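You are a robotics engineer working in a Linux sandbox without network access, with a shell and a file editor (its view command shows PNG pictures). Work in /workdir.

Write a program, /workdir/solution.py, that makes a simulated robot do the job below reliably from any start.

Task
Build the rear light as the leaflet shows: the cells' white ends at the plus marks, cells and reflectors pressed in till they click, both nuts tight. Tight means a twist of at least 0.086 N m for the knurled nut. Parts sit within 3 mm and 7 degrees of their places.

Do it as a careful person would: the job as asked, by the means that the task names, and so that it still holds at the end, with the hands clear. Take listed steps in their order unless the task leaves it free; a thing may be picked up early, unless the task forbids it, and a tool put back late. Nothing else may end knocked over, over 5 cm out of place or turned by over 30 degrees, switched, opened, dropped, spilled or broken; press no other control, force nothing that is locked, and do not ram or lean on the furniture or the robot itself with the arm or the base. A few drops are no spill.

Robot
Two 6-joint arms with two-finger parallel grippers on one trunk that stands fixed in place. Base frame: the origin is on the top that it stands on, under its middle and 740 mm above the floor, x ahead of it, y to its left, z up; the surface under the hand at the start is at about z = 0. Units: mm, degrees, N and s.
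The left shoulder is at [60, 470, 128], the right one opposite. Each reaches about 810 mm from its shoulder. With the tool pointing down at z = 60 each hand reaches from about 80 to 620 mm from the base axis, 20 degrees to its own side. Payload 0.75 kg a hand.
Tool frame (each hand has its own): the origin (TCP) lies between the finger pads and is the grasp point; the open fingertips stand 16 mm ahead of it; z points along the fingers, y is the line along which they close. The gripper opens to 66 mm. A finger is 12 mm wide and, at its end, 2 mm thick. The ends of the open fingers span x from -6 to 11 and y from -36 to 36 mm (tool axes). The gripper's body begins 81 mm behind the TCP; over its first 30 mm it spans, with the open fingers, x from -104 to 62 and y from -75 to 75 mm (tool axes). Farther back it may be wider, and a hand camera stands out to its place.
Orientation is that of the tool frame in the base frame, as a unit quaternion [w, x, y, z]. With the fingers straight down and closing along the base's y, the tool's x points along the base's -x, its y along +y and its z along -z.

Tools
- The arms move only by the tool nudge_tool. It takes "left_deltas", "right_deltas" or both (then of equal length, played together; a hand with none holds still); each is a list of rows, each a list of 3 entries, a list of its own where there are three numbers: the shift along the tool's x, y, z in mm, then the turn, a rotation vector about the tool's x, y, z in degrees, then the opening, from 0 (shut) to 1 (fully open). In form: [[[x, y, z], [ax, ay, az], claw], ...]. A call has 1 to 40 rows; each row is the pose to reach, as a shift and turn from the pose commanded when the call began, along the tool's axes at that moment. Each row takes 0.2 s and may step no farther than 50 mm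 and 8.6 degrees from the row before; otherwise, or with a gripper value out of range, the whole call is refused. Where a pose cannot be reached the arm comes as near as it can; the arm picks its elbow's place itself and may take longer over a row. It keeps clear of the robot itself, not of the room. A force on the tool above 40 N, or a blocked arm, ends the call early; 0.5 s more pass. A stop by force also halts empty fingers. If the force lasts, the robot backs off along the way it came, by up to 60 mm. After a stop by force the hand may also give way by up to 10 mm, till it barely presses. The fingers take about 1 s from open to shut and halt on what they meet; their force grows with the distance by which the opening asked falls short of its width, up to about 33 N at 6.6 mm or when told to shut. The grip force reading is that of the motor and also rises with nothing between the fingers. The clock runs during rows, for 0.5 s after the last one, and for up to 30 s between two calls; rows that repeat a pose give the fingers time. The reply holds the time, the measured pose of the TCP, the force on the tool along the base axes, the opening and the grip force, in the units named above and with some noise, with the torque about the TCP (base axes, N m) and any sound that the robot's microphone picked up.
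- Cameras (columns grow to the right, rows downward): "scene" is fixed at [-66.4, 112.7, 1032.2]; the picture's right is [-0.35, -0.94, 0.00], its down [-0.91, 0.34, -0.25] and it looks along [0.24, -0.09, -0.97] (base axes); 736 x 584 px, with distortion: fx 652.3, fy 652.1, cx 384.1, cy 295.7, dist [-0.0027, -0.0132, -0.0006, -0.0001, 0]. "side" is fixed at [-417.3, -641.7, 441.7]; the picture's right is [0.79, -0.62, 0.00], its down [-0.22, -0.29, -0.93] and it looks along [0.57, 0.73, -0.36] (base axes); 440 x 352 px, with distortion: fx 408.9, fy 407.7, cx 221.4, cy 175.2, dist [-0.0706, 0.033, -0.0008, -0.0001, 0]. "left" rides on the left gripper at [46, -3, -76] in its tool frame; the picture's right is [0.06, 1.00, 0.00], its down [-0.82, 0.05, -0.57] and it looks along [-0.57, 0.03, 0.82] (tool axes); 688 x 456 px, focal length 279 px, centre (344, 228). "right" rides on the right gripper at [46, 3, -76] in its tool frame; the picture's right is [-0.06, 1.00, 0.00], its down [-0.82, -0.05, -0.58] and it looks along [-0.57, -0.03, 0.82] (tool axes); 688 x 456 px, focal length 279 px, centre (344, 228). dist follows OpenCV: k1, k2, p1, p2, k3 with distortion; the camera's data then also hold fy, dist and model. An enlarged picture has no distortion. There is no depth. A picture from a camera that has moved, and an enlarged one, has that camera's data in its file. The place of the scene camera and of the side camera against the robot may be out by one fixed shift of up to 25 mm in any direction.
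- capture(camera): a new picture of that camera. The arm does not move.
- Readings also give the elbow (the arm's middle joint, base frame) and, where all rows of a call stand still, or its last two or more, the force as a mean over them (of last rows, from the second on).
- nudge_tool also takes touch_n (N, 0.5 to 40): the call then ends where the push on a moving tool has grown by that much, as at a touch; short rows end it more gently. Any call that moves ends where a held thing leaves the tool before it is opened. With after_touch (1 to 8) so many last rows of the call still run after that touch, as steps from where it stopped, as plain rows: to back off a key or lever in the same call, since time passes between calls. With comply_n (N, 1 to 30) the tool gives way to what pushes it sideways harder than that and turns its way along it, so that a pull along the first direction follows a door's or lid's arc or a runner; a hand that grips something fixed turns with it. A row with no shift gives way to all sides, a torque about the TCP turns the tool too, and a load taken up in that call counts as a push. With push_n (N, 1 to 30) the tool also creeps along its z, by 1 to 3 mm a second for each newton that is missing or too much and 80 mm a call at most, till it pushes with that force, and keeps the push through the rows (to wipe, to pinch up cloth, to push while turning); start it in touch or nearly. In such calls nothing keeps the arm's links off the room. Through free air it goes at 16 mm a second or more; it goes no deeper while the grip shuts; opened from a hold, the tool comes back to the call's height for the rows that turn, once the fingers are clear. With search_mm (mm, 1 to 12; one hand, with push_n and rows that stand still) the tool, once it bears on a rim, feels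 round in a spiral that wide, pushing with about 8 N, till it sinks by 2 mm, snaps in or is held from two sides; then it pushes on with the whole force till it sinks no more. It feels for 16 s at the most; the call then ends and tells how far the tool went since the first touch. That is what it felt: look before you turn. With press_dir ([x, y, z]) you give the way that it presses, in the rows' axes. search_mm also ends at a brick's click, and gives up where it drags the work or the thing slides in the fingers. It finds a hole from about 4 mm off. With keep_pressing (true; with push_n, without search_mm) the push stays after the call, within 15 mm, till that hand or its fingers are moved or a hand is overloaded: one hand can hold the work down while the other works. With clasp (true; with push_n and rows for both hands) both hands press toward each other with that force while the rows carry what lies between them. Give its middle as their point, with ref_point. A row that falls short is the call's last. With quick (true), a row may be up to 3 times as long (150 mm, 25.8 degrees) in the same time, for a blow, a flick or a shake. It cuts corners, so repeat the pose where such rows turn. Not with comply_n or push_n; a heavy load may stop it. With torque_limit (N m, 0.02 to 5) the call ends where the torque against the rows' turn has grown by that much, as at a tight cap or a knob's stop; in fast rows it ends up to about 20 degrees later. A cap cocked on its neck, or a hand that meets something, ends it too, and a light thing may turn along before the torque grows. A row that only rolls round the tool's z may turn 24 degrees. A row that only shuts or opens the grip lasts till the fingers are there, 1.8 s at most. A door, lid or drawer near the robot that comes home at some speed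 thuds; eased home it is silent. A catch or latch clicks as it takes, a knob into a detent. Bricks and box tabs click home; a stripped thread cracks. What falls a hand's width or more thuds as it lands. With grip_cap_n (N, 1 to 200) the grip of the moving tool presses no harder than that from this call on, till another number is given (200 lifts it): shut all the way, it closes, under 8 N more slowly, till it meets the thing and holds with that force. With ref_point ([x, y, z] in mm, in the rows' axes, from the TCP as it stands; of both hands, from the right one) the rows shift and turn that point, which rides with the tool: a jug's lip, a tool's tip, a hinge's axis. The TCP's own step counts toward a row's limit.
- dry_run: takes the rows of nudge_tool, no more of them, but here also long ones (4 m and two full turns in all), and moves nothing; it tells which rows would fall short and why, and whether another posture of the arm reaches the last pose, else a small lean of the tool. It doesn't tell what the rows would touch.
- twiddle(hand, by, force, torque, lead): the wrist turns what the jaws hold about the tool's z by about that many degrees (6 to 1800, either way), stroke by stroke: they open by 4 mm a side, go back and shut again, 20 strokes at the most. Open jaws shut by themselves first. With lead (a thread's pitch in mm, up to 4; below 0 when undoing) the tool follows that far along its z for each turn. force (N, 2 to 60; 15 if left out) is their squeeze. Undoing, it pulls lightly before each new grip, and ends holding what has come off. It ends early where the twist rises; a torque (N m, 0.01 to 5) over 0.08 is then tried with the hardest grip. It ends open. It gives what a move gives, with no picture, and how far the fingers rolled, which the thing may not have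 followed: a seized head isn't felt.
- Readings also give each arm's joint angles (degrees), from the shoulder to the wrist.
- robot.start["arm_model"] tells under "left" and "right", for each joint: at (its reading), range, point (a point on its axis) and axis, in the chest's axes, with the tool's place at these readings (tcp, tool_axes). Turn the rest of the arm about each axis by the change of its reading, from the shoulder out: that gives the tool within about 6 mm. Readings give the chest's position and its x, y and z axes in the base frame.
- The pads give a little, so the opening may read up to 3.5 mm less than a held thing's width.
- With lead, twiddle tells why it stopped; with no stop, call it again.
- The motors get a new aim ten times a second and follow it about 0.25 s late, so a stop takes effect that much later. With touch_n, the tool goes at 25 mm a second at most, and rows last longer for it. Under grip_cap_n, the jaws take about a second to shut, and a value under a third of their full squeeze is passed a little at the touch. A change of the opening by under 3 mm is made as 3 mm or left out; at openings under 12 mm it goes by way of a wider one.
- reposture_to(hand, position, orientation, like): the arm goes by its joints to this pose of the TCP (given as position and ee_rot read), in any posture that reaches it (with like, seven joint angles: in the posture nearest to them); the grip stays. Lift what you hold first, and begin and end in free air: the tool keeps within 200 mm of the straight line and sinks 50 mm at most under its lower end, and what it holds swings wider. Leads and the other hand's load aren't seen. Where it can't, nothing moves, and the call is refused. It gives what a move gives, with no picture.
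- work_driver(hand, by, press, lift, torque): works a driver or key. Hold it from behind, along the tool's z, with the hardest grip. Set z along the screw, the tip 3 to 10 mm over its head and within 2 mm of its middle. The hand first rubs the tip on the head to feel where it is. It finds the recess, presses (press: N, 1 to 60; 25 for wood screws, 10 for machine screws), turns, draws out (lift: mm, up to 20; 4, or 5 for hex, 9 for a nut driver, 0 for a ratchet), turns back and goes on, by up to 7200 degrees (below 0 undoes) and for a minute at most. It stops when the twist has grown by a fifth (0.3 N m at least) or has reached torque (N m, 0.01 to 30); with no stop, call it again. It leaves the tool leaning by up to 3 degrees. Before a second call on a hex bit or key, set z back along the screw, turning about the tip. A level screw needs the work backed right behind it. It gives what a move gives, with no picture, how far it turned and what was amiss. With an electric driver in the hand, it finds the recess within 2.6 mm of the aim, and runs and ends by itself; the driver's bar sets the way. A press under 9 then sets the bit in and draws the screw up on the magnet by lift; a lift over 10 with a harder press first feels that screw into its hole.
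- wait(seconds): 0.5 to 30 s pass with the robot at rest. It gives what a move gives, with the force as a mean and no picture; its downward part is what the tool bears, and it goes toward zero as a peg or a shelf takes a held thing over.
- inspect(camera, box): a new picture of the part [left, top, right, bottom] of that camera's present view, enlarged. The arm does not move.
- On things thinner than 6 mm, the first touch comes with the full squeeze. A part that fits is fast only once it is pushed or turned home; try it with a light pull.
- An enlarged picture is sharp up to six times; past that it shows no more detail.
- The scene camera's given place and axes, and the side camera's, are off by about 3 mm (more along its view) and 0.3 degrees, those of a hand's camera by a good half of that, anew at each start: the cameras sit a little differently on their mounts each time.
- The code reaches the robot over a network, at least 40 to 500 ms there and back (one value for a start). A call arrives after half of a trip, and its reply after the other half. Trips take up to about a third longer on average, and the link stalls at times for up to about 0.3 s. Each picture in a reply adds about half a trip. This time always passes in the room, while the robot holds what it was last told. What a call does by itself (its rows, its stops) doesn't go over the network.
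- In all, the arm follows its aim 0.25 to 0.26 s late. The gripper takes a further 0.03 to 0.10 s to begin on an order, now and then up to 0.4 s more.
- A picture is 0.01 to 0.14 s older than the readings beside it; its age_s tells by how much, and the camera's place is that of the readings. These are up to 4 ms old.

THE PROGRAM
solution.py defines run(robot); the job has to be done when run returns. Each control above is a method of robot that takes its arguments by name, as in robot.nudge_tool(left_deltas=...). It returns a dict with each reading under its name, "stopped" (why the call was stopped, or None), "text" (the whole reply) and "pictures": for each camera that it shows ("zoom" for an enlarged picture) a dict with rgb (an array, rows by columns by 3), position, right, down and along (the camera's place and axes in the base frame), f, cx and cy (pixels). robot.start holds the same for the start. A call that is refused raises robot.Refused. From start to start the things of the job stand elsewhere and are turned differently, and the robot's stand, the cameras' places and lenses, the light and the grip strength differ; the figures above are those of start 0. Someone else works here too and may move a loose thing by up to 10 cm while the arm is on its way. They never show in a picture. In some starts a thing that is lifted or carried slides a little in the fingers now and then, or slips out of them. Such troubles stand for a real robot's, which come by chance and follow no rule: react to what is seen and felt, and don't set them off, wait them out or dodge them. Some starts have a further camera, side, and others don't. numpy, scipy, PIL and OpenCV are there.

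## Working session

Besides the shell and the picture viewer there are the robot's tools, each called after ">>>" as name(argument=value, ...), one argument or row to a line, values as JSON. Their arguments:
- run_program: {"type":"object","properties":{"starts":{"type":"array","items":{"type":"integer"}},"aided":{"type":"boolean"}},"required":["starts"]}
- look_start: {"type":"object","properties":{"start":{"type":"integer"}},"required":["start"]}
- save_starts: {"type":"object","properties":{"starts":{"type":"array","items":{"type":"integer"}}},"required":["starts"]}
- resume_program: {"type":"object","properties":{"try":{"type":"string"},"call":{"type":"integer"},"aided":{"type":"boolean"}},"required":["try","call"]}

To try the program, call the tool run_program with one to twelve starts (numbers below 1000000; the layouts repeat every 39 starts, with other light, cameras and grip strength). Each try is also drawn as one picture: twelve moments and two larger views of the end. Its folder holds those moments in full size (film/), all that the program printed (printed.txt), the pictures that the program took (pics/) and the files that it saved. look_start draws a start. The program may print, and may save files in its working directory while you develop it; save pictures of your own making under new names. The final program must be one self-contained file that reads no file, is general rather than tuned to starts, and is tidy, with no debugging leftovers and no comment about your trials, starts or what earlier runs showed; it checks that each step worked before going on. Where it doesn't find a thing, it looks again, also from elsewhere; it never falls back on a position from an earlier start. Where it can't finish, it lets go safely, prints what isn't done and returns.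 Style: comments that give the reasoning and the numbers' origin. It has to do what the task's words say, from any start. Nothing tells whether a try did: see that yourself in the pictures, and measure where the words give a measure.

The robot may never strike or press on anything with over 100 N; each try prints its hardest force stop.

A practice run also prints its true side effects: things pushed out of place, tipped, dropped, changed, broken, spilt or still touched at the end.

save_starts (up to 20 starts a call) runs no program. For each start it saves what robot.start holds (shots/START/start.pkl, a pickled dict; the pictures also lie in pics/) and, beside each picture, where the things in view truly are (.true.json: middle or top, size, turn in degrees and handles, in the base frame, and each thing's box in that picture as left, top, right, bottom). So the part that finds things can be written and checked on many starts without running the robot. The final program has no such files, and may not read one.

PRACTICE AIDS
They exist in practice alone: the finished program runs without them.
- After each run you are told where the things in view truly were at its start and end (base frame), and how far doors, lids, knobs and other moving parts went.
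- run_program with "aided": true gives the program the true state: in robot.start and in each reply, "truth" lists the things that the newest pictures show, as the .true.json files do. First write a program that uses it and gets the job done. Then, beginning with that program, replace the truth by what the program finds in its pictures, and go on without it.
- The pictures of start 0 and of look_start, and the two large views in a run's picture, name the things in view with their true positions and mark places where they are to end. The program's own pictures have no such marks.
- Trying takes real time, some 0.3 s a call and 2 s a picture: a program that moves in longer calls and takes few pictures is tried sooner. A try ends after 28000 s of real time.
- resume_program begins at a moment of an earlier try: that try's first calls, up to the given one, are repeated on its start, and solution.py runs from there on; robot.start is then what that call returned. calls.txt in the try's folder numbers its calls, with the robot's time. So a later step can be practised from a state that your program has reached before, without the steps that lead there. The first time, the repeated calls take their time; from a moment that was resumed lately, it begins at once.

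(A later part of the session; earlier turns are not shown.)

View /tmp/m.png

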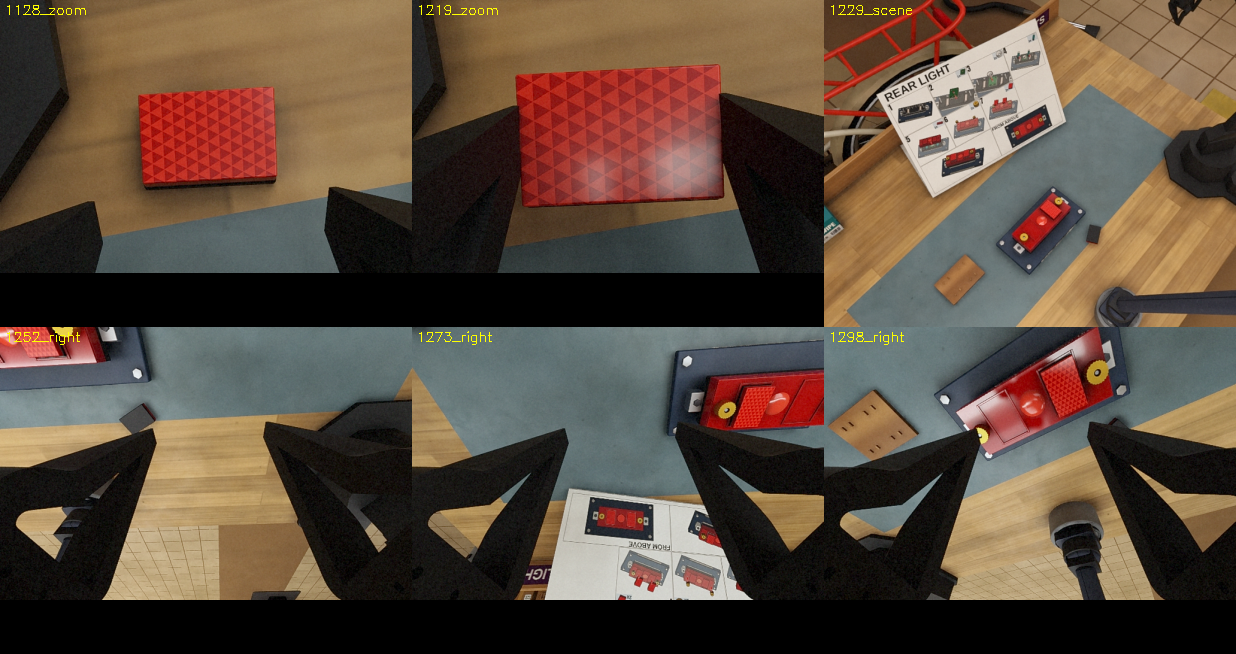

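>>> run_program(
  starts=[112,113,114,115,116,117,118,119,120,121,122,123],
)

```text
start 112: the program ran to its end; ended at 1142 s after 752 calls; force stops 0; side effects: none; picture: runs/050_start112/film.png
truly, at the start (base frame, mm): diode board middle [368.0, 52.0, 7.0], turned -36.0 degrees; mirror cup middle [244.0, 299.0, 5.0], turned 120.0 degrees; light cover middle [301.0, -337.0, 11.0], turned 31.0 degrees; battery cell middle [299.0, 153.0, 7.0], turned 118.0 degrees; prism reflector middle [35.0, -207.0, 5.0], turned -124.0 degrees; knurled nut middle [303.0, -173.0, 6.0], turned -152.0 degrees; battery cell middle [371.0, 127.0, 7.0], turned -26.0 degrees; prism reflector middle [108.0, -329.0, 5.0], turned 27.0 degrees; knurled nut middle [235.0, -215.0, 6.0], turned -158.0 degrees; rear light leaflet middle [523.0, -46.0, 133.0], turned -85.0 degrees
truly, at the end (base frame, mm): diode board middle [209.0, 10.0, 37.0], turned -90.0 degrees; mirror cup middle [209.0, 10.0, 44.0], turned 90.0 degrees; light cover middle [210.0, 11.0, 49.0], turned 90.0 degrees; battery cell middle [209.0, 48.0, 39.0], turned 90.0 degrees; prism reflector middle [210.0, -22.0, 62.0], turned -90.0 degrees; knurled nut middle [210.0, 71.0, 63.0], turned 55.0 degrees; battery cell middle [210.0, -28.0, 40.0], turned -90.0 degrees; prism reflector middle [210.0, 43.0, 62.0], turned -90.0 degrees; knurled nut middle [210.0, -51.0, 63.0], turned -139.0 degrees; carrier clip box middle [610.0, 500.0, 55.0], turned -88.0 degrees
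trouble: the fingers did not shut on the cell

start 113: the program ran to its end; ended at 1313 s after 1238 calls; force stops 0; side effects: none; picture: runs/050_start113/film.png
truly, at the start (base frame, mm): diode board middle [401.0, 55.0, 7.0], turned 60.0 degrees; mirror cup middle [215.0, 359.0, 5.0], turned -26.0 degrees; light cover middle [296.0, -146.0, 11.0], turned 23.0 degrees; battery cell middle [417.0, 206.0, 7.0], turned -167.0 degrees; prism reflector middle [27.0, -149.0, 5.0], turned 71.0 degrees; knurled nut middle [167.0, -23.0, 6.0], turned -105.0 degrees; battery cell middle [363.0, 134.0, 7.0], turned -52.0 degrees; prism reflector middle [285.0, -326.0, 5.0], turned -38.0 degrees; knurled nut middle [144.0, -116.0, 6.0], turned 88.0 degrees; rear light leaflet middle [578.0, 120.0, 133.0], turned -93.0 degrees
truly, at the end (base frame, mm): diode board middle [259.0, 60.0, 37.0], turned -90.0 degrees; mirror cup middle [259.0, 60.0, 44.0], turned -26.0 degrees; light cover middle [260.0, 60.0, 49.0], turned 90.0 degrees; battery cell middle [260.0, 22.0, 39.0], turned -90.0 degrees; prism reflector middle [260.0, 92.0, 62.0], turned 90.0 degrees; knurled nut middle [260.0, 121.0, 63.0], turned 151.0 degrees; battery cell middle [260.0, 98.0, 39.0], turned -90.0 degrees; prism reflector middle [260.0, 27.0, 62.0], turned 90.0 degrees; knurled nut middle [260.0, -1.0, 63.0], turned 105.0 degrees; carrier clip box middle [660.0, 550.0, 55.0], turned -88.0 degrees
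trouble: the reflector does not lie in its place
trouble: the reflector does not lie in its place

start 114: the program ran to its end; ended at 2815 s after 1980 calls; force stops 0; side effects: none; picture: runs/050_start114/film.png
truly, at the start (base frame, mm): diode board middle [252.0, 161.0, 7.0], turned 122.0 degrees; mirror cup middle [261.0, 255.0, 5.0], turned -19.0 degrees; light cover middle [325.0, -174.0, 11.0], turned -8.0 degrees; battery cell middle [415.0, 134.0, 7.0], turned 96.0 degrees; prism reflector middle [178.0, -263.0, 5.0], turned 82.0 degrees; knurled nut middle [186.0, -71.0, 6.0], turned 22.0 degrees; battery cell middle [436.0, -32.0, 7.0], turned -51.0 degrees; prism reflector middle [119.0, -326.0, 5.0], turned 158.0 degrees; knurled nut middle [96.0, -106.0, 6.0], turned 131.0 degrees; rear light leaflet middle [606.0, -53.0, 133.0], turned -95.0 degrees
truly, at the end (base frame, mm): diode board middle [310.0, 9.0, 37.0], turned -90.0 degrees; mirror cup middle [310.0, 9.0, 44.0], turned -20.0 degrees; light cover middle [309.0, 9.0, 49.0], turned 90.0 degrees; battery cell middle [309.0, 48.0, 40.0], turned -90.0 degrees; prism reflector middle [309.0, -23.0, 62.0], turned 90.0 degrees; knurled nut middle [310.0, 71.0, 63.0], turned 38.0 degrees; battery cell middle [309.0, -28.0, 39.0], turned -90.0 degrees; prism reflector middle [284.0, -188.0, 5.0], turned -171.0 degrees; knurled nut middle [310.0, -51.0, 63.0], turned 133.0 degrees
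trouble: stopped in row 17 (right hand): the held thing left the tool; the commanded pose is now the measured one
trouble: the reflector does not click
trouble: the fingers did not shut on the reflector
trouble: the reflector is not where it was seen
trouble: the reflector does not click
trouble: the fingers did not shut on the reflector
trouble: the reflector is not where it was seen
trouble: the reflector is not where it was seen
trouble: the fingers did not shut on the reflector
trouble: the reflector is not where it was seen
trouble: no reflector is to be seen
trouble: the reflector is not where it was seen
not done: reflector (1 of 2 fitted)

start 115: the program ran to its end; ended at 1386 s after 761 calls; force stops 0; side effects: none; picture: runs/050_start115/film.png
truly, at the start (base frame, mm): diode board middle [466.0, -6.0, 7.0], turned -6.0 degrees; mirror cup middle [230.0, 192.0, 5.0], turned 107.0 degrees; light cover middle [339.0, -246.0, 11.0], turned 144.0 degrees; battery cell middle [480.0, 242.0, 7.0], turned -112.0 degrees; prism reflector middle [133.0, -205.0, 5.0], turned -130.0 degrees; knurled nut middle [211.0, -161.0, 6.0], turned 13.0 degrees; battery cell middle [435.0, 181.0, 7.0], turned 145.0 degrees; prism reflector middle [124.0, -329.0, 5.0], turned -138.0 degrees; knurled nut middle [144.0, -97.0, 6.0], turned -69.0 degrees; rear light leaflet middle [615.0, -90.0, 133.0], turned -86.0 degrees
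truly, at the end (base frame, mm): diode board middle [310.0, 10.0, 37.0], turned -90.0 degrees; mirror cup middle [309.0, 10.0, 44.0], turned 107.0 degrees; light cover middle [310.0, 9.0, 49.0], turned -90.0 degrees; prism reflector middle [310.0, -23.0, 62.0], turned -89.0 degrees; knurled nut middle [310.0, -51.0, 63.0], turned 47.0 degrees; battery cell middle [310.0, -28.0, 40.0], turned -90.0 degrees; prism reflector middle [310.0, 42.0, 62.0], turned 90.0 degrees; knurled nut middle [310.0, 71.0, 63.0], turned -35.0 degrees

start 116: the program ran to its end; ended at 1335 s after 765 calls; force stops 0; side effects: none; picture: runs/050_start116/film.png
truly, at the start (base frame, mm): diode board middle [407.0, -35.0, 7.0], turned 58.0 degrees; mirror cup middle [184.0, 324.0, 5.0], turned -180.0 degrees; light cover middle [336.0, -189.0, 11.0], turned -94.0 degrees; battery cell middle [444.0, 315.0, 7.0], turned 110.0 degrees; prism reflector middle [408.0, -354.0, 5.0], turned -139.0 degrees; knurled nut middle [238.0, -143.0, 6.0], turned -166.0 degrees; battery cell middle [363.0, 188.0, 13.0], turned 145.0 degrees; prism reflector middle [268.0, -444.0, 5.0], turned 127.0 degrees; knurled nut middle [272.0, -284.0, 6.0], turned 122.0 degrees; rear light leaflet middle [579.0, -30.0, 133.0], turned -89.0 degrees
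truly, at the end (base frame, mm): diode board middle [310.0, 10.0, 37.0], turned -90.0 degrees; mirror cup middle [310.0, 10.0, 44.0], turned -180.0 degrees; light cover middle [310.0, 11.0, 49.0], turned -90.0 degrees; battery cell middle [310.0, -28.0, 39.0], turned -90.0 degrees; prism reflector middle [311.0, -22.0, 62.0], turned -90.0 degrees; knurled nut middle [310.0, -51.0, 63.0], turned 137.0 degrees; battery cell middle [310.0, 48.0, 39.0], turned -90.0 degrees; prism reflector middle [310.0, 43.0, 62.0], turned 90.0 degrees; knurled nut middle [310.0, 71.0, 63.0], turned 168.0 degrees
trouble: the fingers did not shut on the cell

start 117: the program ran to its end; ended at 1476 s after 1014 calls; force stops 0; side effects: none; picture: runs/050_start117/film.png
truly, at the start (base frame, mm): diode board middle [143.0, 176.0, 7.0], turned 149.0 degrees; mirror cup middle [107.0, 268.0, 5.0], turned -118.0 degrees; light cover middle [378.0, 87.0, 11.0], turned -110.0 degrees; battery cell middle [423.0, 218.0, 7.0], turned -178.0 degrees; prism reflector middle [72.0, -161.0, 5.0], turned -44.0 degrees; knurled nut middle [140.0, -108.0, 6.0], turned 95.0 degrees; battery cell middle [322.0, 277.0, 13.0], turned -100.0 degrees; prism reflector middle [75.0, -329.0, 5.0], turned 42.0 degrees; knurled nut middle [256.0, -170.0, 6.0], turned 80.0 degrees; rear light leaflet middle [588.0, 78.0, 133.0], turned -95.0 degrees
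truly, at the end (base frame, mm): diode board middle [260.0, 60.0, 37.0], turned -90.0 degrees; mirror cup middle [260.0, 59.0, 44.0], turned -117.0 degrees; light cover middle [260.0, 61.0, 49.0], turned 90.0 degrees; battery cell middle [261.0, 22.0, 39.0], turned 89.0 degrees; prism reflector middle [260.0, 28.0, 62.0], turned 90.0 degrees; knurled nut middle [260.0, 121.0, 63.0], turned 162.0 degrees; battery cell middle [259.0, 98.0, 40.0], turned -90.0 degrees; prism reflector middle [260.0, 93.0, 62.0], turned -90.0 degrees; knurled nut middle [260.0, -1.0, 63.0], turned 96.0 degrees; scrap tray middle [215.0, 950.0, 15.0], turned -90.0 degrees; carrier clip box middle [660.0, 550.0, 55.0], turned -88.0 degrees; rusty sprocket middle [350.0, 970.0, 6.0], turned -80.0 degrees
trouble: the fingers did not shut on the cell

start 118: the program ran to its end; ended at 1346 s after 803 calls; force stops 0; side effects: none; picture: runs/050_start118/film.png
truly, at the start (base frame, mm): diode board middle [103.0, 253.0, 7.0], turned 53.0 degrees; mirror cup middle [328.0, 351.0, 5.0], turned 179.0 degrees; light cover middle [293.0, -103.0, 11.0], turned -103.0 degrees; battery cell middle [369.0, 57.0, 7.0], turned -38.0 degrees; prism reflector middle [52.0, -264.0, 5.0], turned -22.0 degrees; knurled nut middle [69.0, -170.0, 6.0], turned 59.0 degrees; battery cell middle [101.0, 127.0, 7.0], turned 98.0 degrees; prism reflector middle [162.0, -319.0, 5.0], turned -176.0 degrees; knurled nut middle [126.0, -125.0, 6.0], turned -46.0 degrees; rear light leaflet middle [527.0, -7.0, 133.0], turned -90.0 degrees; lens wipe box middle [610.0, 375.0, 38.0], turned -94.0 degrees
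truly, at the end (base frame, mm): diode board middle [211.0, 9.0, 37.0], turned -90.0 degrees; mirror cup middle [211.0, 9.0, 44.0], turned 176.0 degrees; light cover middle [210.0, 10.0, 49.0], turned -90.0 degrees; battery cell middle [210.0, -28.0, 39.0], turned -90.0 degrees; prism reflector middle [210.0, -23.0, 62.0], turned 89.0 degrees; knurled nut middle [210.0, 71.0, 63.0], turned 11.0 degrees; prism reflector middle [211.0, 42.0, 62.0], turned -90.0 degrees; knurled nut middle [210.0, -51.0, 63.0], turned -82.0 degrees; carrier clip box middle [610.0, 500.0, 55.0], turned -88.0 degrees; scrap tray middle [165.0, 900.0, 15.0], turned -90.0 degrees; lens wipe box middle [610.0, 375.0, 38.0], turned -94.0 degrees
trouble: the cover does not go in

start 119: the program ran to its end; ended at 1213 s after 822 calls; force stops 1, the hardest at 40 N; side effects: none; picture: runs/050_start119/film.png
truly, at the start (base frame, mm): diode board middle [429.0, 39.0, 7.0], turned 11.0 degrees; mirror cup middle [235.0, 299.0, 5.0], turned -20.0 degrees; light cover middle [406.0, -202.0, 11.0], turned -126.0 degrees; battery cell middle [382.0, 134.0, 7.0], turned 94.0 degrees; prism reflector middle [239.0, -115.0, 5.0], turned -11.0 degrees; knurled nut middle [222.0, -51.0, 6.0], turned 70.0 degrees; battery cell middle [288.0, 188.0, 7.0], turned -5.0 degrees; prism reflector middle [282.0, -415.0, 5.0], turned -91.0 degrees; knurled nut middle [123.0, -63.0, 6.0], turned 92.0 degrees; rear light leaflet middle [629.0, -35.0, 133.0], turned -83.0 degrees
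truly, at the end (base frame, mm): diode board middle [310.0, 10.0, 37.0], turned -90.0 degrees; mirror cup middle [310.0, 10.0, 44.0], turned -21.0 degrees; light cover middle [310.0, 10.0, 49.0], turned -90.0 degrees; battery cell middle [310.0, 48.0, 39.0], turned -90.0 degrees; prism reflector middle [310.0, -23.0, 62.0], turned 90.0 degrees; knurled nut middle [310.0, -51.0, 63.0], turned 75.0 degrees; battery cell middle [309.0, -28.0, 39.0], turned -90.0 degrees; prism reflector middle [310.0, 42.0, 62.0], turned 90.0 degrees; knurled nut middle [310.0, 71.0, 63.0], turned 76.0 degrees; scrap tray middle [265.0, 900.0, 15.0], turned -90.0 degrees; rusty sprocket middle [400.0, 920.0, 6.0], turned -80.0 degrees
trouble: stopped in row 3 (left hand): the force on the tool passed its limit at 40 N (the readings are from after the stop); the commanded pose is now the measured one
trouble: the cell does not lie in its place
trouble: the cover is not where it was seen

start 120: the program ran to its end; ended at 1306 s after 692 calls; force stops 0; side effects: none; picture: runs/050_start120/film.png
truly, at the start (base frame, mm): diode board middle [346.0, 37.0, 7.0], turned -55.0 degrees; mirror cup middle [240.0, 216.0, 5.0], turned -175.0 degrees; light cover middle [384.0, -92.0, 11.0], turned -137.0 degrees; battery cell middle [298.0, 227.0, 13.0], turned -37.0 degrees; prism reflector middle [366.0, -208.0, 5.0], turned 69.0 degrees; knurled nut middle [71.0, -153.0, 6.0], turned -61.0 degrees; battery cell middle [386.0, 124.0, 7.0], turned -172.0 degrees; prism reflector middle [281.0, -327.0, 5.0], turned -87.0 degrees; knurled nut middle [81.0, -208.0, 6.0], turned -122.0 degrees; rear light leaflet middle [606.0, -26.0, 133.0], turned -90.0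 degrees
truly, at the end (base frame, mm): diode board middle [260.0, 10.0, 37.0], turned -90.0 degrees; mirror cup middle [260.0, 10.0, 44.0], turned -175.0 degrees; light cover middle [261.0, 11.0, 49.0], turned -90.0 degrees; battery cell middle [261.0, 48.0, 39.0], turned -90.0 degrees; prism reflector middle [261.0, 43.0, 62.0], turned 90.0 degrees; knurled nut middle [260.0, 71.0, 63.0], turned 18.0 degrees; battery cell middle [260.0, -28.0, 39.0], turned -90.0 degrees; prism reflector middle [261.0, -22.0, 62.0], turned 90.0 degrees; knurled nut middle [260.0, -51.0, 63.0], turned 76.0 degrees; scrap tray middle [215.0, 900.0, 15.0], turned -90.0 degrees; rusty sprocket middle [350.0, 920.0, 6.0], turned -80.0 degrees; carrier clip box middle [660.0, 500.0, 55.0], turned -88.0 degrees

start 121: the program ran to its end; ended at 1443 s after 952 calls; force stops 1, the hardest at 40 N; side effects: none; picture: runs/050_start121/film.png
truly, at the start (base frame, mm): diode board middle [431.0, 346.0, 7.0], turned 156.0 degrees; mirror cup middle [410.0, -80.0, 5.0], turned -77.0 degrees; light cover middle [432.0, -315.0, 11.0], turned 122.0 degrees; battery cell middle [428.0, 159.0, 7.0], turned -162.0 degrees; prism reflector middle [135.0, -314.0, 5.0], turned 62.0 degrees; knurled nut middle [133.0, 46.0, 6.0], turned -30.0 degrees; battery cell middle [327.0, 163.0, 7.0], turned -177.0 degrees; prism reflector middle [292.0, -251.0, 5.0], turned 139.0 degrees; knurled nut middle [115.0, -74.0, 6.0], turned -154.0 degrees; rear light leaflet middle [633.0, -59.0, 133.0], turned -88.0 degrees
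truly, at the end (base frame, mm): diode board middle [310.0, 10.0, 37.0], turned -90.0 degrees; mirror cup middle [310.0, 11.0, 44.0], turned -77.0 degrees; light cover middle [309.0, 9.0, 49.0], turned -90.0 degrees; battery cell middle [309.0, -28.0, 39.0], turned -90.0 degrees; prism reflector middle [310.0, 42.0, 62.0], turned -91.0 degrees; knurled nut middle [310.0, 71.0, 63.0], turned -41.0 degrees; battery cell middle [310.0, 48.0, 39.0], turned -90.0 degrees; prism reflector middle [309.0, -23.0, 62.0], turned -90.0 degrees; knurled nut middle [310.0, -51.0, 63.0], turned -152.0 degrees
trouble: stopped in row 3 (left hand): the force on the tool passed its limit at 40 N (the readings are from after the stop); the commanded pose is now the measured one
trouble: the cell does not lie in its place
trouble: the cell does not click
trouble: the fingers did not shut on the reflector

start 122: the program ran to its end; ended at 1144 s after 705 calls; force stops 0; side effects: none; picture: runs/050_start122/film.png
truly, at the start (base frame, mm): diode board middle [61.0, -161.0, 7.0], turned -14.0 degrees; mirror cup middle [172.0, -18.0, 5.0], turned 110.0 degrees; light cover middle [371.0, -207.0, 11.0], turned -99.0 degrees; battery cell middle [334.0, 123.0, 12.0], turned -155.0 degrees; prism reflector middle [149.0, -309.0, 5.0], turned -176.0 degrees; knurled nut middle [77.0, -25.0, 6.0], turned 160.0 degrees; battery cell middle [381.0, -15.0, 7.0], turned -160.0 degrees; prism reflector middle [290.0, -336.0, 5.0], turned 132.0 degrees; knurled nut middle [196.0, -211.0, 6.0], turned -30.0 degrees; carrier clip box middle [660.0, 450.0, 55.0], turned -88.0 degrees; lens wipe box middle [660.0, 325.0, 38.0], turned -94.0 degrees
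truly, at the end (base frame, mm): diode board middle [259.0, -39.0, 37.0], turned -90.0 degrees; mirror cup middle [259.0, -39.0, 44.0], turned 110.0 degrees; light cover middle [260.0, -40.0, 49.0], turned -90.0 degrees; battery cell middle [261.0, -2.0, 39.0], turned -90.0 degrees; prism reflector middle [260.0, -7.0, 62.0], turned -90.0 degrees; knurled nut middle [260.0, 21.0, 63.0], turned 160.0 degrees; battery cell middle [259.0, -78.0, 40.0], turned -90.0 degrees; prism reflector middle [260.0, -72.0, 62.0], turned -90.0 degrees; knurled nut middle [260.0, -101.0, 63.0], turned -73.0 degrees; scrap tray middle [215.0, 850.0, 15.0], turned -90.0 degrees; rusty sprocket middle [350.0, 870.0, 6.0], turned -80.0 degrees; new sprocket middle [240.0, 1010.0, 6.0], turned -65.0 degrees

start 123: the program ran to its end; ended at 1716 s after 1570 calls; force stops 0; side effects: none; picture: runs/050_start123/film.png
truly, at the start (base frame, mm): diode board middle [362.0, 51.0, 7.0], turned -163.0 degrees; mirror cup middle [380.0, 414.0, 5.0], turned 65.0 degrees; light cover middle [290.0, -239.0, 11.0], turned -150.0 degrees; battery cell middle [458.0, 333.0, 7.0], turned 49.0 degrees; prism reflector middle [132.0, -147.0, 5.0], turned -160.0 degrees; knurled nut middle [171.0, -47.0, 6.0], turned -105.0 degrees; battery cell middle [500.0, 209.0, 7.0], turned -77.0 degrees; prism reflector middle [57.0, -297.0, 5.0], turned 118.0 degrees; knurled nut middle [311.0, -124.0, 6.0], turned -147.0 degrees; rear light leaflet middle [579.0, -42.0, 133.0], turned -92.0 degrees
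truly, at the end (base frame, mm): diode board middle [259.0, 61.0, 37.0], turned -90.0 degrees; mirror cup middle [259.0, 61.0, 44.0], turned 64.0 degrees; light cover middle [260.0, 61.0, 49.0], turned -90.0 degrees; battery cell middle [260.0, 22.0, 40.0], turned -90.0 degrees; prism reflector middle [260.0, 28.0, 62.0], turned -90.0 degrees; knurled nut middle [260.0, 121.0, 63.0], turned -107.0 degrees; battery cell middle [259.0, 98.0, 39.0], turned -90.0 degrees; prism reflector middle [260.0, 93.0, 62.0], turned -90.0 degrees; knurled nut middle [260.0, -1.0, 63.0], turned -146.0 degrees; carrier clip box middle [660.0, 550.0, 55.0], turned -88.0 degrees
trouble: the reflector does not go in
```

```bash
cd /workdir && ls && wc -l solution.py src/* && ls -d tries/* 2>/dev/null | tail -15; ls | head -50
```

```text
b.sh
dev
pics
runs
shots
solution.py
src
src_old10
src_old3
src_old4
src_old5
src_old6
src_old7
src_old8
src_old9
start0
  1887 solution.py
    78 src/a_base.py
   331 src/b_vision.py
   210 src/c_shapes.py
   375 src/d_arm.py
   129 src/e_scene.py
   132 src/f_plan.py
   252 src/g_job.py
   380 src/h_job.py
  3774 total
b.sh
dev
pics
runs
shots
solution.py
src
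src_old10
src_old3
src_old4
src_old5
src_old6
src_old7
src_old8
src_old9
start0
```

```bash
cd /workdir && ls runs | tail -30; ls runs/050_start114 runs/050_start114/film; cat runs/050_start114/printed.txt; ls runs/050_start114/pics | wc -l
```

```text
045_start74
045_start75
045_start77
046_start70
047_start70
048_start70
049_start100
049_start101
049_start102
049_start103
049_start104
049_start105
049_start106
049_start107
049_start108
049_start109
049_start110
049_start111
050_start112
050_start113
050_start114
050_start115
050_start116
050_start117
050_start118
050_start119
050_start120
050_start121
050_start122
050_start123
runs/050_start114:
calls.txt
film
film.png
pics
printed.txt
solution.py

runs/050_start114/film:
00_0s.png
01_92s.png
02_190s.png
03_308s.png
04_584s.png
05_894s.png
06_1208s.png
07_1528s.png
08_1978s.png
09_2271s.png
10_2589s.png
11_2815s.png
trouble: stopped in row 17 (right hand): the held thing left the tool; the commanded pose is now the measured one
trouble: the reflector does not click
trouble: the fingers did not shut on the reflector
trouble: the reflector is not where it was seen
trouble: the reflector does not click
trouble: the fingers did not shut on the reflector
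trouble: the reflector is not where it was seen
trouble: the reflector is not where it was seen
trouble: the fingers did not shut on the reflector
trouble: the reflector is not where it was seen
trouble: no reflector is to be seen
trouble: the reflector is not where it was seen
not done: reflector (1 of 2 fitted)
816
```

```bash
cd /workdir && cat src/a_base.py src/b_vision.py
```

```text
"""Builds the rear light: diode board, mirror cup, two cells, cover, two nuts, two reflectors.

The parts fit to under a millimetre, while the arms' readings are off by several. So the holder is the
yardstick: each arm learns its errors by looking at it, and every part is measured by the hand's camera
on the table, again between the fingers, and once more in its place. A cell or reflector is done when
it is heard to click, a nut when it withstands the twist in a fresh grip. After any trouble the hand
comes free, what is in doubt is looked for anew, and the step is tried again.
"""
import functools
import itertools
import math
import re

import cv2
import numpy as np
from scipy.spatial.transform import Rotation

# ----------------------------------------------------------------------------------------
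# Geometry. Poses are 4 x 4 matrices; lengths are in mm and angles in degrees throughout.
# ----------------------------------------------------------------------------------------
EX, EY, EZ = np.eye(3)
DEG = math.pi / 180


def turn(vector):
    return cv2.Rodrigues(np.asarray(vector, float) * DEG)[0]


def turn_vector(R):
    return Rotation.from_matrix(R).as_rotvec() / DEG


def pose(position=(0, 0, 0), R=None, yaw=0.0):
    T = np.eye(4)
    T[:3, :3] = turn(EZ * yaw) if R is None else R
    T[:3, 3] = position
    return T


def inverse(T):
    return pose(-T[:3, :3].T @ T[:3, 3], T[:3, :3].T)


def carry(T, points):
    return np.asarray(points, float) @ T[:3, :3].T + T[:3, 3]


def displaced(T, twist):
    """T shifted and turned about its own origin, both along the parent's axes."""
    return pose(T[:3, 3] + twist[:3], turn(twist[3:]) @ T[:3, :3])


def gap(T, start):
    """The twist that takes start to T."""
    return np.r_[T[:3, 3] - start[:3, 3], turn_vector(T[:3, :3] @ start[:3, :3].T)]


def heading(v):
    return math.atan2(v[1], v[0]) / DEG


def wrap(angle, period=360.0):
    return (angle + period / 2) % period - period / 2


def unit(v):
    v = np.asarray(v, float)
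    return v / np.maximum(np.linalg.norm(v, axis=-1, keepdims=True), 1e-9)


def angle_between(a, b):
    return math.acos(np.clip(unit(a) @ unit(b), -1, 1)) / DEG


def norm(v):
    return float(np.linalg.norm(v))


# ----------------------------------------------------------------------------------------
# Vision: a thing's pose is found by laying its known edges onto the edges in a picture.
# ----------------------------------------------------------------------------------------
# A tone is a mix of log R, G, B that is higher on a thing than beside it. Steps in it do not
# depend on exposure or colour cast. ANY takes a step of either sign; RUBY is a red that may glint pink.
ANY, LIGHT, DARK, RED, RUBY, GREEN, TEAL, YELLOW, BLUE, PALE = range(10)
TONES = np.array([[0, 0, 0], [.33, .34, .33], [-.33, -.34, -.33], [1, -.7, -.3], [1, -.8, .2], [-.6, 1, -.4],
                  [-1, .6, .4], [.4, .6, -1], [-.5, -1.5, 2], [.2, 0, .8]], np.float32)
OUTLINE, MARK, FLANK = range(3)


class View:
    """One picture with its lens and the camera's pose as read."""

    def __init__(self, picture, hidden=()):
        self.rgb = np.asarray(picture["rgb"])
        self.f, self.centre = float(picture["f"]), np.array([picture["cx"], picture["cy"]])
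        self.dist = np.array(picture.get("dist", [0] * 5), float)
        self.fy = float(picture.get("fy", self.f))
        u, _, vt = np.linalg.svd(np.array([picture[k] for k in ("right", "down", "along")], float).T)
        self.pose = pose(picture["position"], u @ vt)
        self.size = np.array(self.rgb.shape[1::-1])
        self.smooth = cv2.GaussianBlur(self.rgb.astype(np.float32), (0, 0), 0.7)
        self.clear = np.ones(self.rgb.shape[:2], np.uint8)
        for outline in hidden:
            cv2.fillPoly(self.clear, [np.round(self.project(outline)).astype(np.int32)], 0)

    def project(self, points):
        """Pixels of points given in the camera's frame."""
        n = points[..., :2] / np.maximum(points[..., 2:], 1.0)
        if self.dist.any():
            r2 = np.minimum((n * n).sum(-1, keepdims=True), 1.5)
            n = n * (1 + self.dist[0] * r2 + self.dist[1] * r2 * r2)
        return n * [self.f, self.fy] + self.centre

    def shows(self, pixels, margin=3):
        inside = ((pixels >= margin) & (pixels < self.size - 1 - margin)).all(-1)
        at = np.clip(np.round(pixels), 0, self.size - 1).astype(int)
        return inside & (self.clear[at[..., 1], at[..., 0]] > 0)

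    def colours(self, pixels):
        flat = pixels.reshape(len(pixels), -1, 2).astype(np.float32)
        found = cv2.remap(self.smooth, flat, None, cv2.INTER_LINEAR, borderMode=cv2.BORDER_REPLICATE)
        return found.reshape(pixels.shape[:-1] + (3,))


class Shape:
    """Points along a thing's edges, and boxes that stand for its bulk.

    An OUTLINE point lies on a rounded edge between two faces and counts while just one of them
    faces the camera. A MARK is a border on one face. A FLANK lies on a cylinder's axis and
    stands for one of its two sides. Each has the direction that leads off the thing.
    """

    def __init__(self, rough=0.2):
        self.points = np.zeros((0, 15))     # place, tangent, two normals, radius, kind, tone
        self.boxes = []
        self.rough = rough                  # how far the true edges may stray from these

    def add(self, places, tangent, first, second, radius, kind, tone):
        rows = np.zeros((len(places), 15))
        rows[:, :3], rows[:, 3:6], rows[:, 6:9], rows[:, 9:12] = places, tangent, first, second
        rows[:, 12:] = radius, kind, tone
        self.points = np.vstack([self.points, rows])

    def line(self, a, b, first, second, kind, tone, radius=0.0, count=None):
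        a, b = np.array(a, float), np.array(b, float)
        count = count or int(np.clip(round(norm(b - a) / 1.5), 2, 36))
        along = (np.arange(count)[:, None] + 0.8) / (count + 0.6)
        self.add(a + along * (b - a), unit(b - a), first, second, radius, kind, tone)

    def ring(self, centre, size, face, kind, tone, radius=0.0, count=40, hole=False):
        a = unit(np.cross(face, EY))
        t = (np.arange(count)[:, None] + 0.5) * 2 * math.pi / count
        out = np.cos(t) * a + np.sin(t) * np.cross(face, a)
        self.add(np.array(centre) + out * (size - radius) - face * radius, np.cross(face, out), face,
                 -out if hole else out, radius, kind, tone)

    def flanks(self, a, b, size, tone, count=None):
        for side in (EX, -EX):
            self.line(a, b, side, side, FLANK, tone, size, count)

    def border(self, corners, z, kind, tone, radius=0.0, face=EZ, count=None):
        """The sides of a level polygon whose corners run anticlockwise."""
        corners = np.c_[corners, np.full(len(corners), z)]
        for a, b in zip(corners, np.roll(corners, -1, 0)):
            out = unit(np.cross(b - a, EZ))
            inward = (out + face) * radius
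            self.line(a - inward, b - inward, face, out, kind, tone, radius, count)

    def band(self, corners, z, tone, count):
        """The lower end of a colour on the sides of an upright prism."""
        corners = np.c_[corners, np.full(len(corners), z)]
        for a, b in zip(corners, np.roll(corners, -1, 0)):
            self.line(a, b, unit(np.cross(b - a, EZ)), -EZ, MARK, tone, count=count)

    def uprights(self, half_x, half_y, low, high, tone, radius, count):
        for x, y in rectangle(0, 0, half_x - radius, half_y - radius):
            self.line((x, y, low), (x, y, high), np.sign(x) * EX, np.sign(y) * EY, OUTLINE, tone, radius, count)

    def solid(self, centre, half_x, half_y, low, high):
        self.boxes.append((np.array([centre[0], centre[1], (low + high) / 2]),
                           np.array([half_x, half_y, (high - low) / 2])))

    def round_solid(self, centre, size, low, high):
        for a in (20, 45, 70):
            self.solid(centre, size * math.cos(a * DEG), size * math.sin(a * DEG), low, high)

    def distance(self, points):
        """From each point to the nearest box; below zero inside."""
        centres, halves = np.transpose(self.boxes, (1, 0, 2))
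        beyond = np.abs(points[:, None] - centres) - halves
        return (np.linalg.norm(np.maximum(beyond, 0), axis=2) + np.minimum(beyond.max(2), 0)).min(1)

    def hides(self, points, eye, margin):
        """Which of the points lie behind this shape's boxes, grown by margin, as seen from eye."""
        hidden = np.zeros(len(points), bool)
        ray = eye - points
        ray[np.abs(ray) < 1e-6] = 1e-6
        for centre, half in self.boxes:
            a, b = (centre - half - margin - points) / ray, (centre + half + margin - points) / ray
            enter, leave = np.minimum(a, b).max(1), np.maximum(a, b).min(1)
            hidden |= (enter < leave) & (enter > 0) & (enter < 1)
        return hidden

    def seen_from(self, eye):
        """Places, tangents, outward directions and tones of all points, and which of them show."""
        P = self.points
        kind, first, second = P[:, 13], P[:, 6:9], P[:, 9:12]
        sight = unit(eye - P[:, :3])
        a, b = (sight * first).sum(1), (sight * second).sum(1)
        across = unit(np.cross(P[:, 3:6], sight))
        lean = np.where((kind == MARK)[:, None], second, first + second)
        sign = np.where(kind == FLANK, first[:, 0], np.sign((across * lean).sum(1)))
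        out = across * sign[:, None]
        places = P[:, :3] + out * P[:, 12:13]
        shown = np.where(kind == MARK, a > 0.15, (kind == FLANK) | (a * b < 0))
        return places, P[:, 3:6], out, P[:, 14].astype(int), shown & ~self.hides(places, eye, 0.2)


def rectangle(x, y, half_x, half_y):
    return np.array([[1, 1], [-1, 1], [-1, -1], [1, -1]]) * [half_x, half_y] + [x, y]


def visible_edges(shape, T, view, others=()):
    """Places, pixels, normals and tones of the edge points that the view should show of a shape
    at T (camera's frame). others holds the (shape, pose) of what may hide it."""
    places, tangents, out, tones, shown = shape.seen_from(inverse(T)[:3, 3])
    points = carry(T, places)
    for other, where in others:
        back = inverse(where)
        within = carry(back, points)
        shown &= other.distance(within) > -0.7
        for margin in (0.8, -0.7):           # the second is for points that touch the other thing
            shown &= ~other.hides(within, back[:3, 3], margin)
    pixels = view.project(points)
    shown &= view.shows(pixels) & (points[:, 2] > 20)
    index = np.flatnonzero(shown)
    points, pixels = points[index], pixels[index]
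    along = unit(view.project(points + 0.1 * tangents[index] @ T[:3, :3].T) - pixels)
    normals = along[:, ::-1] * [1, -1]
    outward = view.project(points + 0.1 * out[index] @ T[:3, :3].T) - pixels
    normals *= np.where((normals * outward).sum(1, keepdims=True) < 0, -1, 1)
    return places[index], pixels, normals, tones[index]


def edge_profiles(view, pixels, normals, tones, reach):
    """How much each place within reach pixels across an edge looks like it (0 to 1), and the step."""
    steps = np.arange(-reach - 2, reach + 3)[None, :, None, None]
    beside = np.array([-1.5, 0, 1.5])[None, None, :, None]
    n = normals[:, None, None, :]
    rgb = view.colours(pixels[:, None, None, :] + n * steps + n[..., ::-1] * [1, -1] * beside).mean(2)
    size = np.linalg.norm(rgb[:, :-2] - rgb[:, 2:], axis=2)
    log = np.log(rgb + 20)                   # the 20 keeps the grain in dark places small
    drop = log[:, :-2] - log[:, 2:]
    signed = np.einsum("nkc,nc->nk", drop, TONES[tones])
    signed = np.where((tones == ANY)[:, None], np.linalg.norm(drop, axis=2) * 0.6, signed)
    signed = np.maximum(signed - 0.02, 0)
    return signed / (signed + 0.12), size


def find_edges(view, pixels, normals, tones, reach):
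    """For each point, the offset of the best edge along its normal and that edge's quality."""
    quality, size = edge_profiles(view, pixels, normals, tones, reach)
    before, here, after = size[:, :-2], size[:, 1:-1], size[:, 2:]
    offsets = np.arange(-reach, reach + 1)
    score = quality[:, 1:-1] * ((here >= before) & (here > after))
    best = (score * np.exp(-0.7 * (offsets / reach) ** 2)).argmax(1)
    at = np.arange(len(best)), best
    fine = 0.5 * (before[at] - after[at]) / np.minimum(before[at] - 2 * here[at] + after[at], -1e-6)
    return offsets[best] + np.clip(fine, -0.5, 0.5), score[at]


def freedom(frame, shifts, turns, origin):
    """Twists (columns) of a thing at origin when frame shifts and turns along its own axes by these sizes."""
    R, lever = frame[:3, :3], origin - frame[:3, 3]
    columns = [np.r_[R[:, k] * s, 0, 0, 0] for k, s in enumerate(shifts) if s]
    columns += [np.r_[np.cross(R[:, k], lever) * s * DEG, R[:, k] * s] for k, s in enumerate(turns) if s]
    return np.array(columns).T


def pixel_slopes(view, T, places, normals):
    """Pixels along each normal per unit of a twist of T."""
    points = carry(T, places)
    z = points[:, 2:]
    slope = np.c_[normals, -(normals * points[:, :2] / z).sum(1)] * view.f / z
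    return np.c_[slope, np.cross(points - T[:3, 3], slope) * DEG]


class Fit:
    """A pose in the camera's frame with its covariance, the share and number of edge points that
    agree with it, and how many standard deviations it lies from what was expected."""

    def __init__(self, T, share=0.0, count=0, strain=0.0, information=0.0):
        self.pose, self.share, self.count, self.strain = T, share, count, strain
        # Neighbouring points err alike, so they count for a quarter each.
        self.covariance = np.linalg.inv(information / 4 + np.eye(6) * 1e-4)


def refine(shape, T, view, free, others=(), reach=6, start=None):
    """Gauss-Newton on the edges; free holds the twists, of one standard deviation each, that T may take."""
    z = np.zeros(free.shape[1]) if start is None else np.array(start, float)
    fit, slack = Fit(T), max(1.2, shape.rough * view.f / max(T[2, 3], 50))      # in pixels
    for width in (reach, reach, reach * 0.6, reach * 0.4, 0, 0):
        width = int(max(width, slack + 1))
        now = displaced(T, free @ z)
        places, pixels, normals, tones = visible_edges(shape, now, view, others)
        if len(places) < 8:
            return Fit(T)
        e, quality = find_edges(view, pixels, normals, tones, width)
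        slopes = pixel_slopes(view, now, places, normals)
        J, step = slopes @ free, np.zeros_like(z)
        for scale in np.geomspace(width * 0.5, max(width * 0.15, slack / 2), 5):
            w = quality / (1 + ((e - J @ step) / scale) ** 2) ** 2 / max(scale, 1.0) ** 2
            H = J.T @ (J * w[:, None]) + np.eye(len(z))
            step = np.linalg.solve(H, J.T @ (w * e) - z)
        z += step
        agree = (np.abs(e - J @ step) < slack) & (quality > 0.25)
        fit = Fit(displaced(T, free @ z), agree.mean(), int(agree.sum()), norm(z), slopes.T @ (slopes * w[:, None]))
    return fit


def gradients(rgb, width):
    """The fall of log colour over so many pixels, to the right and downward."""
    log = cv2.GaussianBlur(np.log(rgb + 20), (0, 0), width * 0.4)
    return cv2.Sobel(log, -1, 1, 0, scale=-width / 8), cv2.Sobel(log, -1, 0, 1, scale=-width / 8)


def likeness(drop, tone):
    """From -1 to 1: how much a fall of log colour is like an edge of this tone."""
    signed = np.linalg.norm(drop, axis=-1) * 0.6 if tone == ANY else drop @ TONES[tone]
    return signed / (np.abs(signed) + 0.12)


def search(shape, T, view, free, others=()):
    """Like refine, but from afar: slides the edges over the view and refines the four best matches."""
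    places, pixels, normals, tones = visible_edges(shape, T, view, others)
    if len(places) < 8:
        return Fit(T)
    every = max(1, len(places) // 130)
    places, pixels, normals, tones = places[::every], pixels[::every], normals[::every], tones[::every]
    moves = np.concatenate([pixel_slopes(view, T, places, np.tile(n, (len(places), 1))) @ free
                            for n in np.eye(2)])
    _, spread, axes = np.linalg.svd(moves / math.sqrt(len(places)), full_matrices=False)
    if spread[0] < 2.0:
        return refine(shape, T, view, free, others)
    # A grid out to 2.7 standard deviations along the directions that move the edges most.
    pitch = 3.0
    while np.prod(2 * np.floor(2.7 * spread / pitch) + 1) > 30000:
        pitch *= 1.15
    ranges = [np.arange(-(2.7 * s // pitch), 2.7 * s // pitch + 1) * pitch / max(s, 1e-6) for s in spread]
    grid = np.stack(np.meshgrid(*ranges), -1).reshape(-1, len(spread))
    grid = grid[np.linalg.norm(grid, axis=1) < 3.2] @ axes
    shifted = (moves @ grid.T).reshape(2, len(places), -1) + pixels.T[:, :, None]
    x, y = (np.clip(np.round(shifted[k]), 0, view.size[k] - 1).astype(int) for k in (0, 1))
    window = np.s_[y.min():y.max() + 1, x.min():x.max() + 1]
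    (gx, gy), clear = gradients(view.smooth[window], pitch), view.clear[window]
    x, y, score = x - x.min(), y - y.min(), np.zeros(len(grid))
    for i, (n, tone) in enumerate(zip(normals, tones)):
        score += likeness(gx[y[i], x[i]] * n[0] + gy[y[i], x[i]] * n[1], tone) * clear[y[i], x[i]]
    score = score / len(places) - 0.006 * (grid ** 2).sum(1)
    fits = []
    for _ in range(4):
        best = score.argmax()
        if score[best] < 0:
            break
        fits.append(refine(shape, T, view, free, others, max(6, 1.5 * pitch), grid[best]))
        score[np.linalg.norm((grid - grid[best]) @ axes.T * spread, axis=1) < 1.7 * pitch] = -1
    return max(fits, key=lambda fit: fit.share * fit.count * (fit.strain < 7), default=Fit(T))


def from_above(view, camera, centre, half, pitch):
    """A square of a level plane, as a camera at the same point would show it looking straight down."""
    count = 2 * math.ceil(half / pitch) + 1
    fine = math.ceil(pitch)
    steps = (np.arange(count * fine) - (count * fine - 1) / 2) * pitch / fine
    points = carry(inverse(camera), centre + steps[None, :, None] * EX - steps[:, None, None] * EY)
    pixels = view.project(points)
    rgb = cv2.resize(view.colours(pixels), (count, count), interpolation=cv2.INTER_AREA)
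    eye = camera[:3, 3] - centre
    flat = View(dict(rgb=rgb, f=eye[2] / pitch, cx=count // 2 + eye[0] / pitch, cy=count // 2 - eye[1] / pitch,
                     position=camera[:3, 3], right=EX, down=-EY, along=-EZ))
    shown = (view.shows(pixels) & (points[..., 2] > 20))[::fine, ::fine]
    return flat, cv2.erode(shown.astype(np.uint8), np.ones((3, 3)))


def likely_poses(shape, height, yaws, pitch, view, camera, middle, half):
    """Slides the shape, standing at this height, over a square of the table. Gives (score, pose) pairs."""
    size = np.linalg.norm(shape.points[:, :2], axis=1).max()
    centre = np.array([*middle, (shape.points[:, 2].max() + shape.points[:, 2].min()) / 2 + height])
    flat, shown = from_above(view, camera, centre, half + 1.2 * size + 20, pitch)
    if not shown.any():
        return []
    gx, gy = (g * shown[..., None] for g in gradients(flat.rgb, 2.0))
    n, maps, scores = math.ceil(half / pitch), {}, []
    for yaw in yaws:
        T = inverse(flat.pose) @ pose((*middle, height), yaw=yaw)
        _, pixels, normals, tones = visible_edges(shape, T, flat)
        every = max(1, len(pixels) // 60)
        pixels = np.clip(np.round(pixels[::every]), n, len(shown) - n - 1).astype(int)
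        total = np.zeros((2 * n + 1, 2 * n + 1), np.float32)
        for (x, y), normal, tone in zip(pixels, normals[::every], tones[::every]):
            key = tone, round(heading(normal) / 22.5) % 16
            if key not in maps:
                maps[key] = likeness(gx * math.cos(key[1] * 22.5 * DEG) + gy * math.sin(key[1] * 22.5 * DEG), tone)
            total += maps[key][y - n:y + n + 1, x - n:x + n + 1]
        scores.append(total / max(len(pixels), 1))
    best, turned = np.max(scores, 0), np.argmax(scores, 0)
    peaks = (best == cv2.dilate(best, np.ones((7, 7)))) & (best > 0.15)
    return [(best[i, j], pose((*(middle + pitch * np.array([j - n, n - i])), height), yaw=yaws[turned[i, j]]))
            for i, j in zip(*np.nonzero(peaks))]
```

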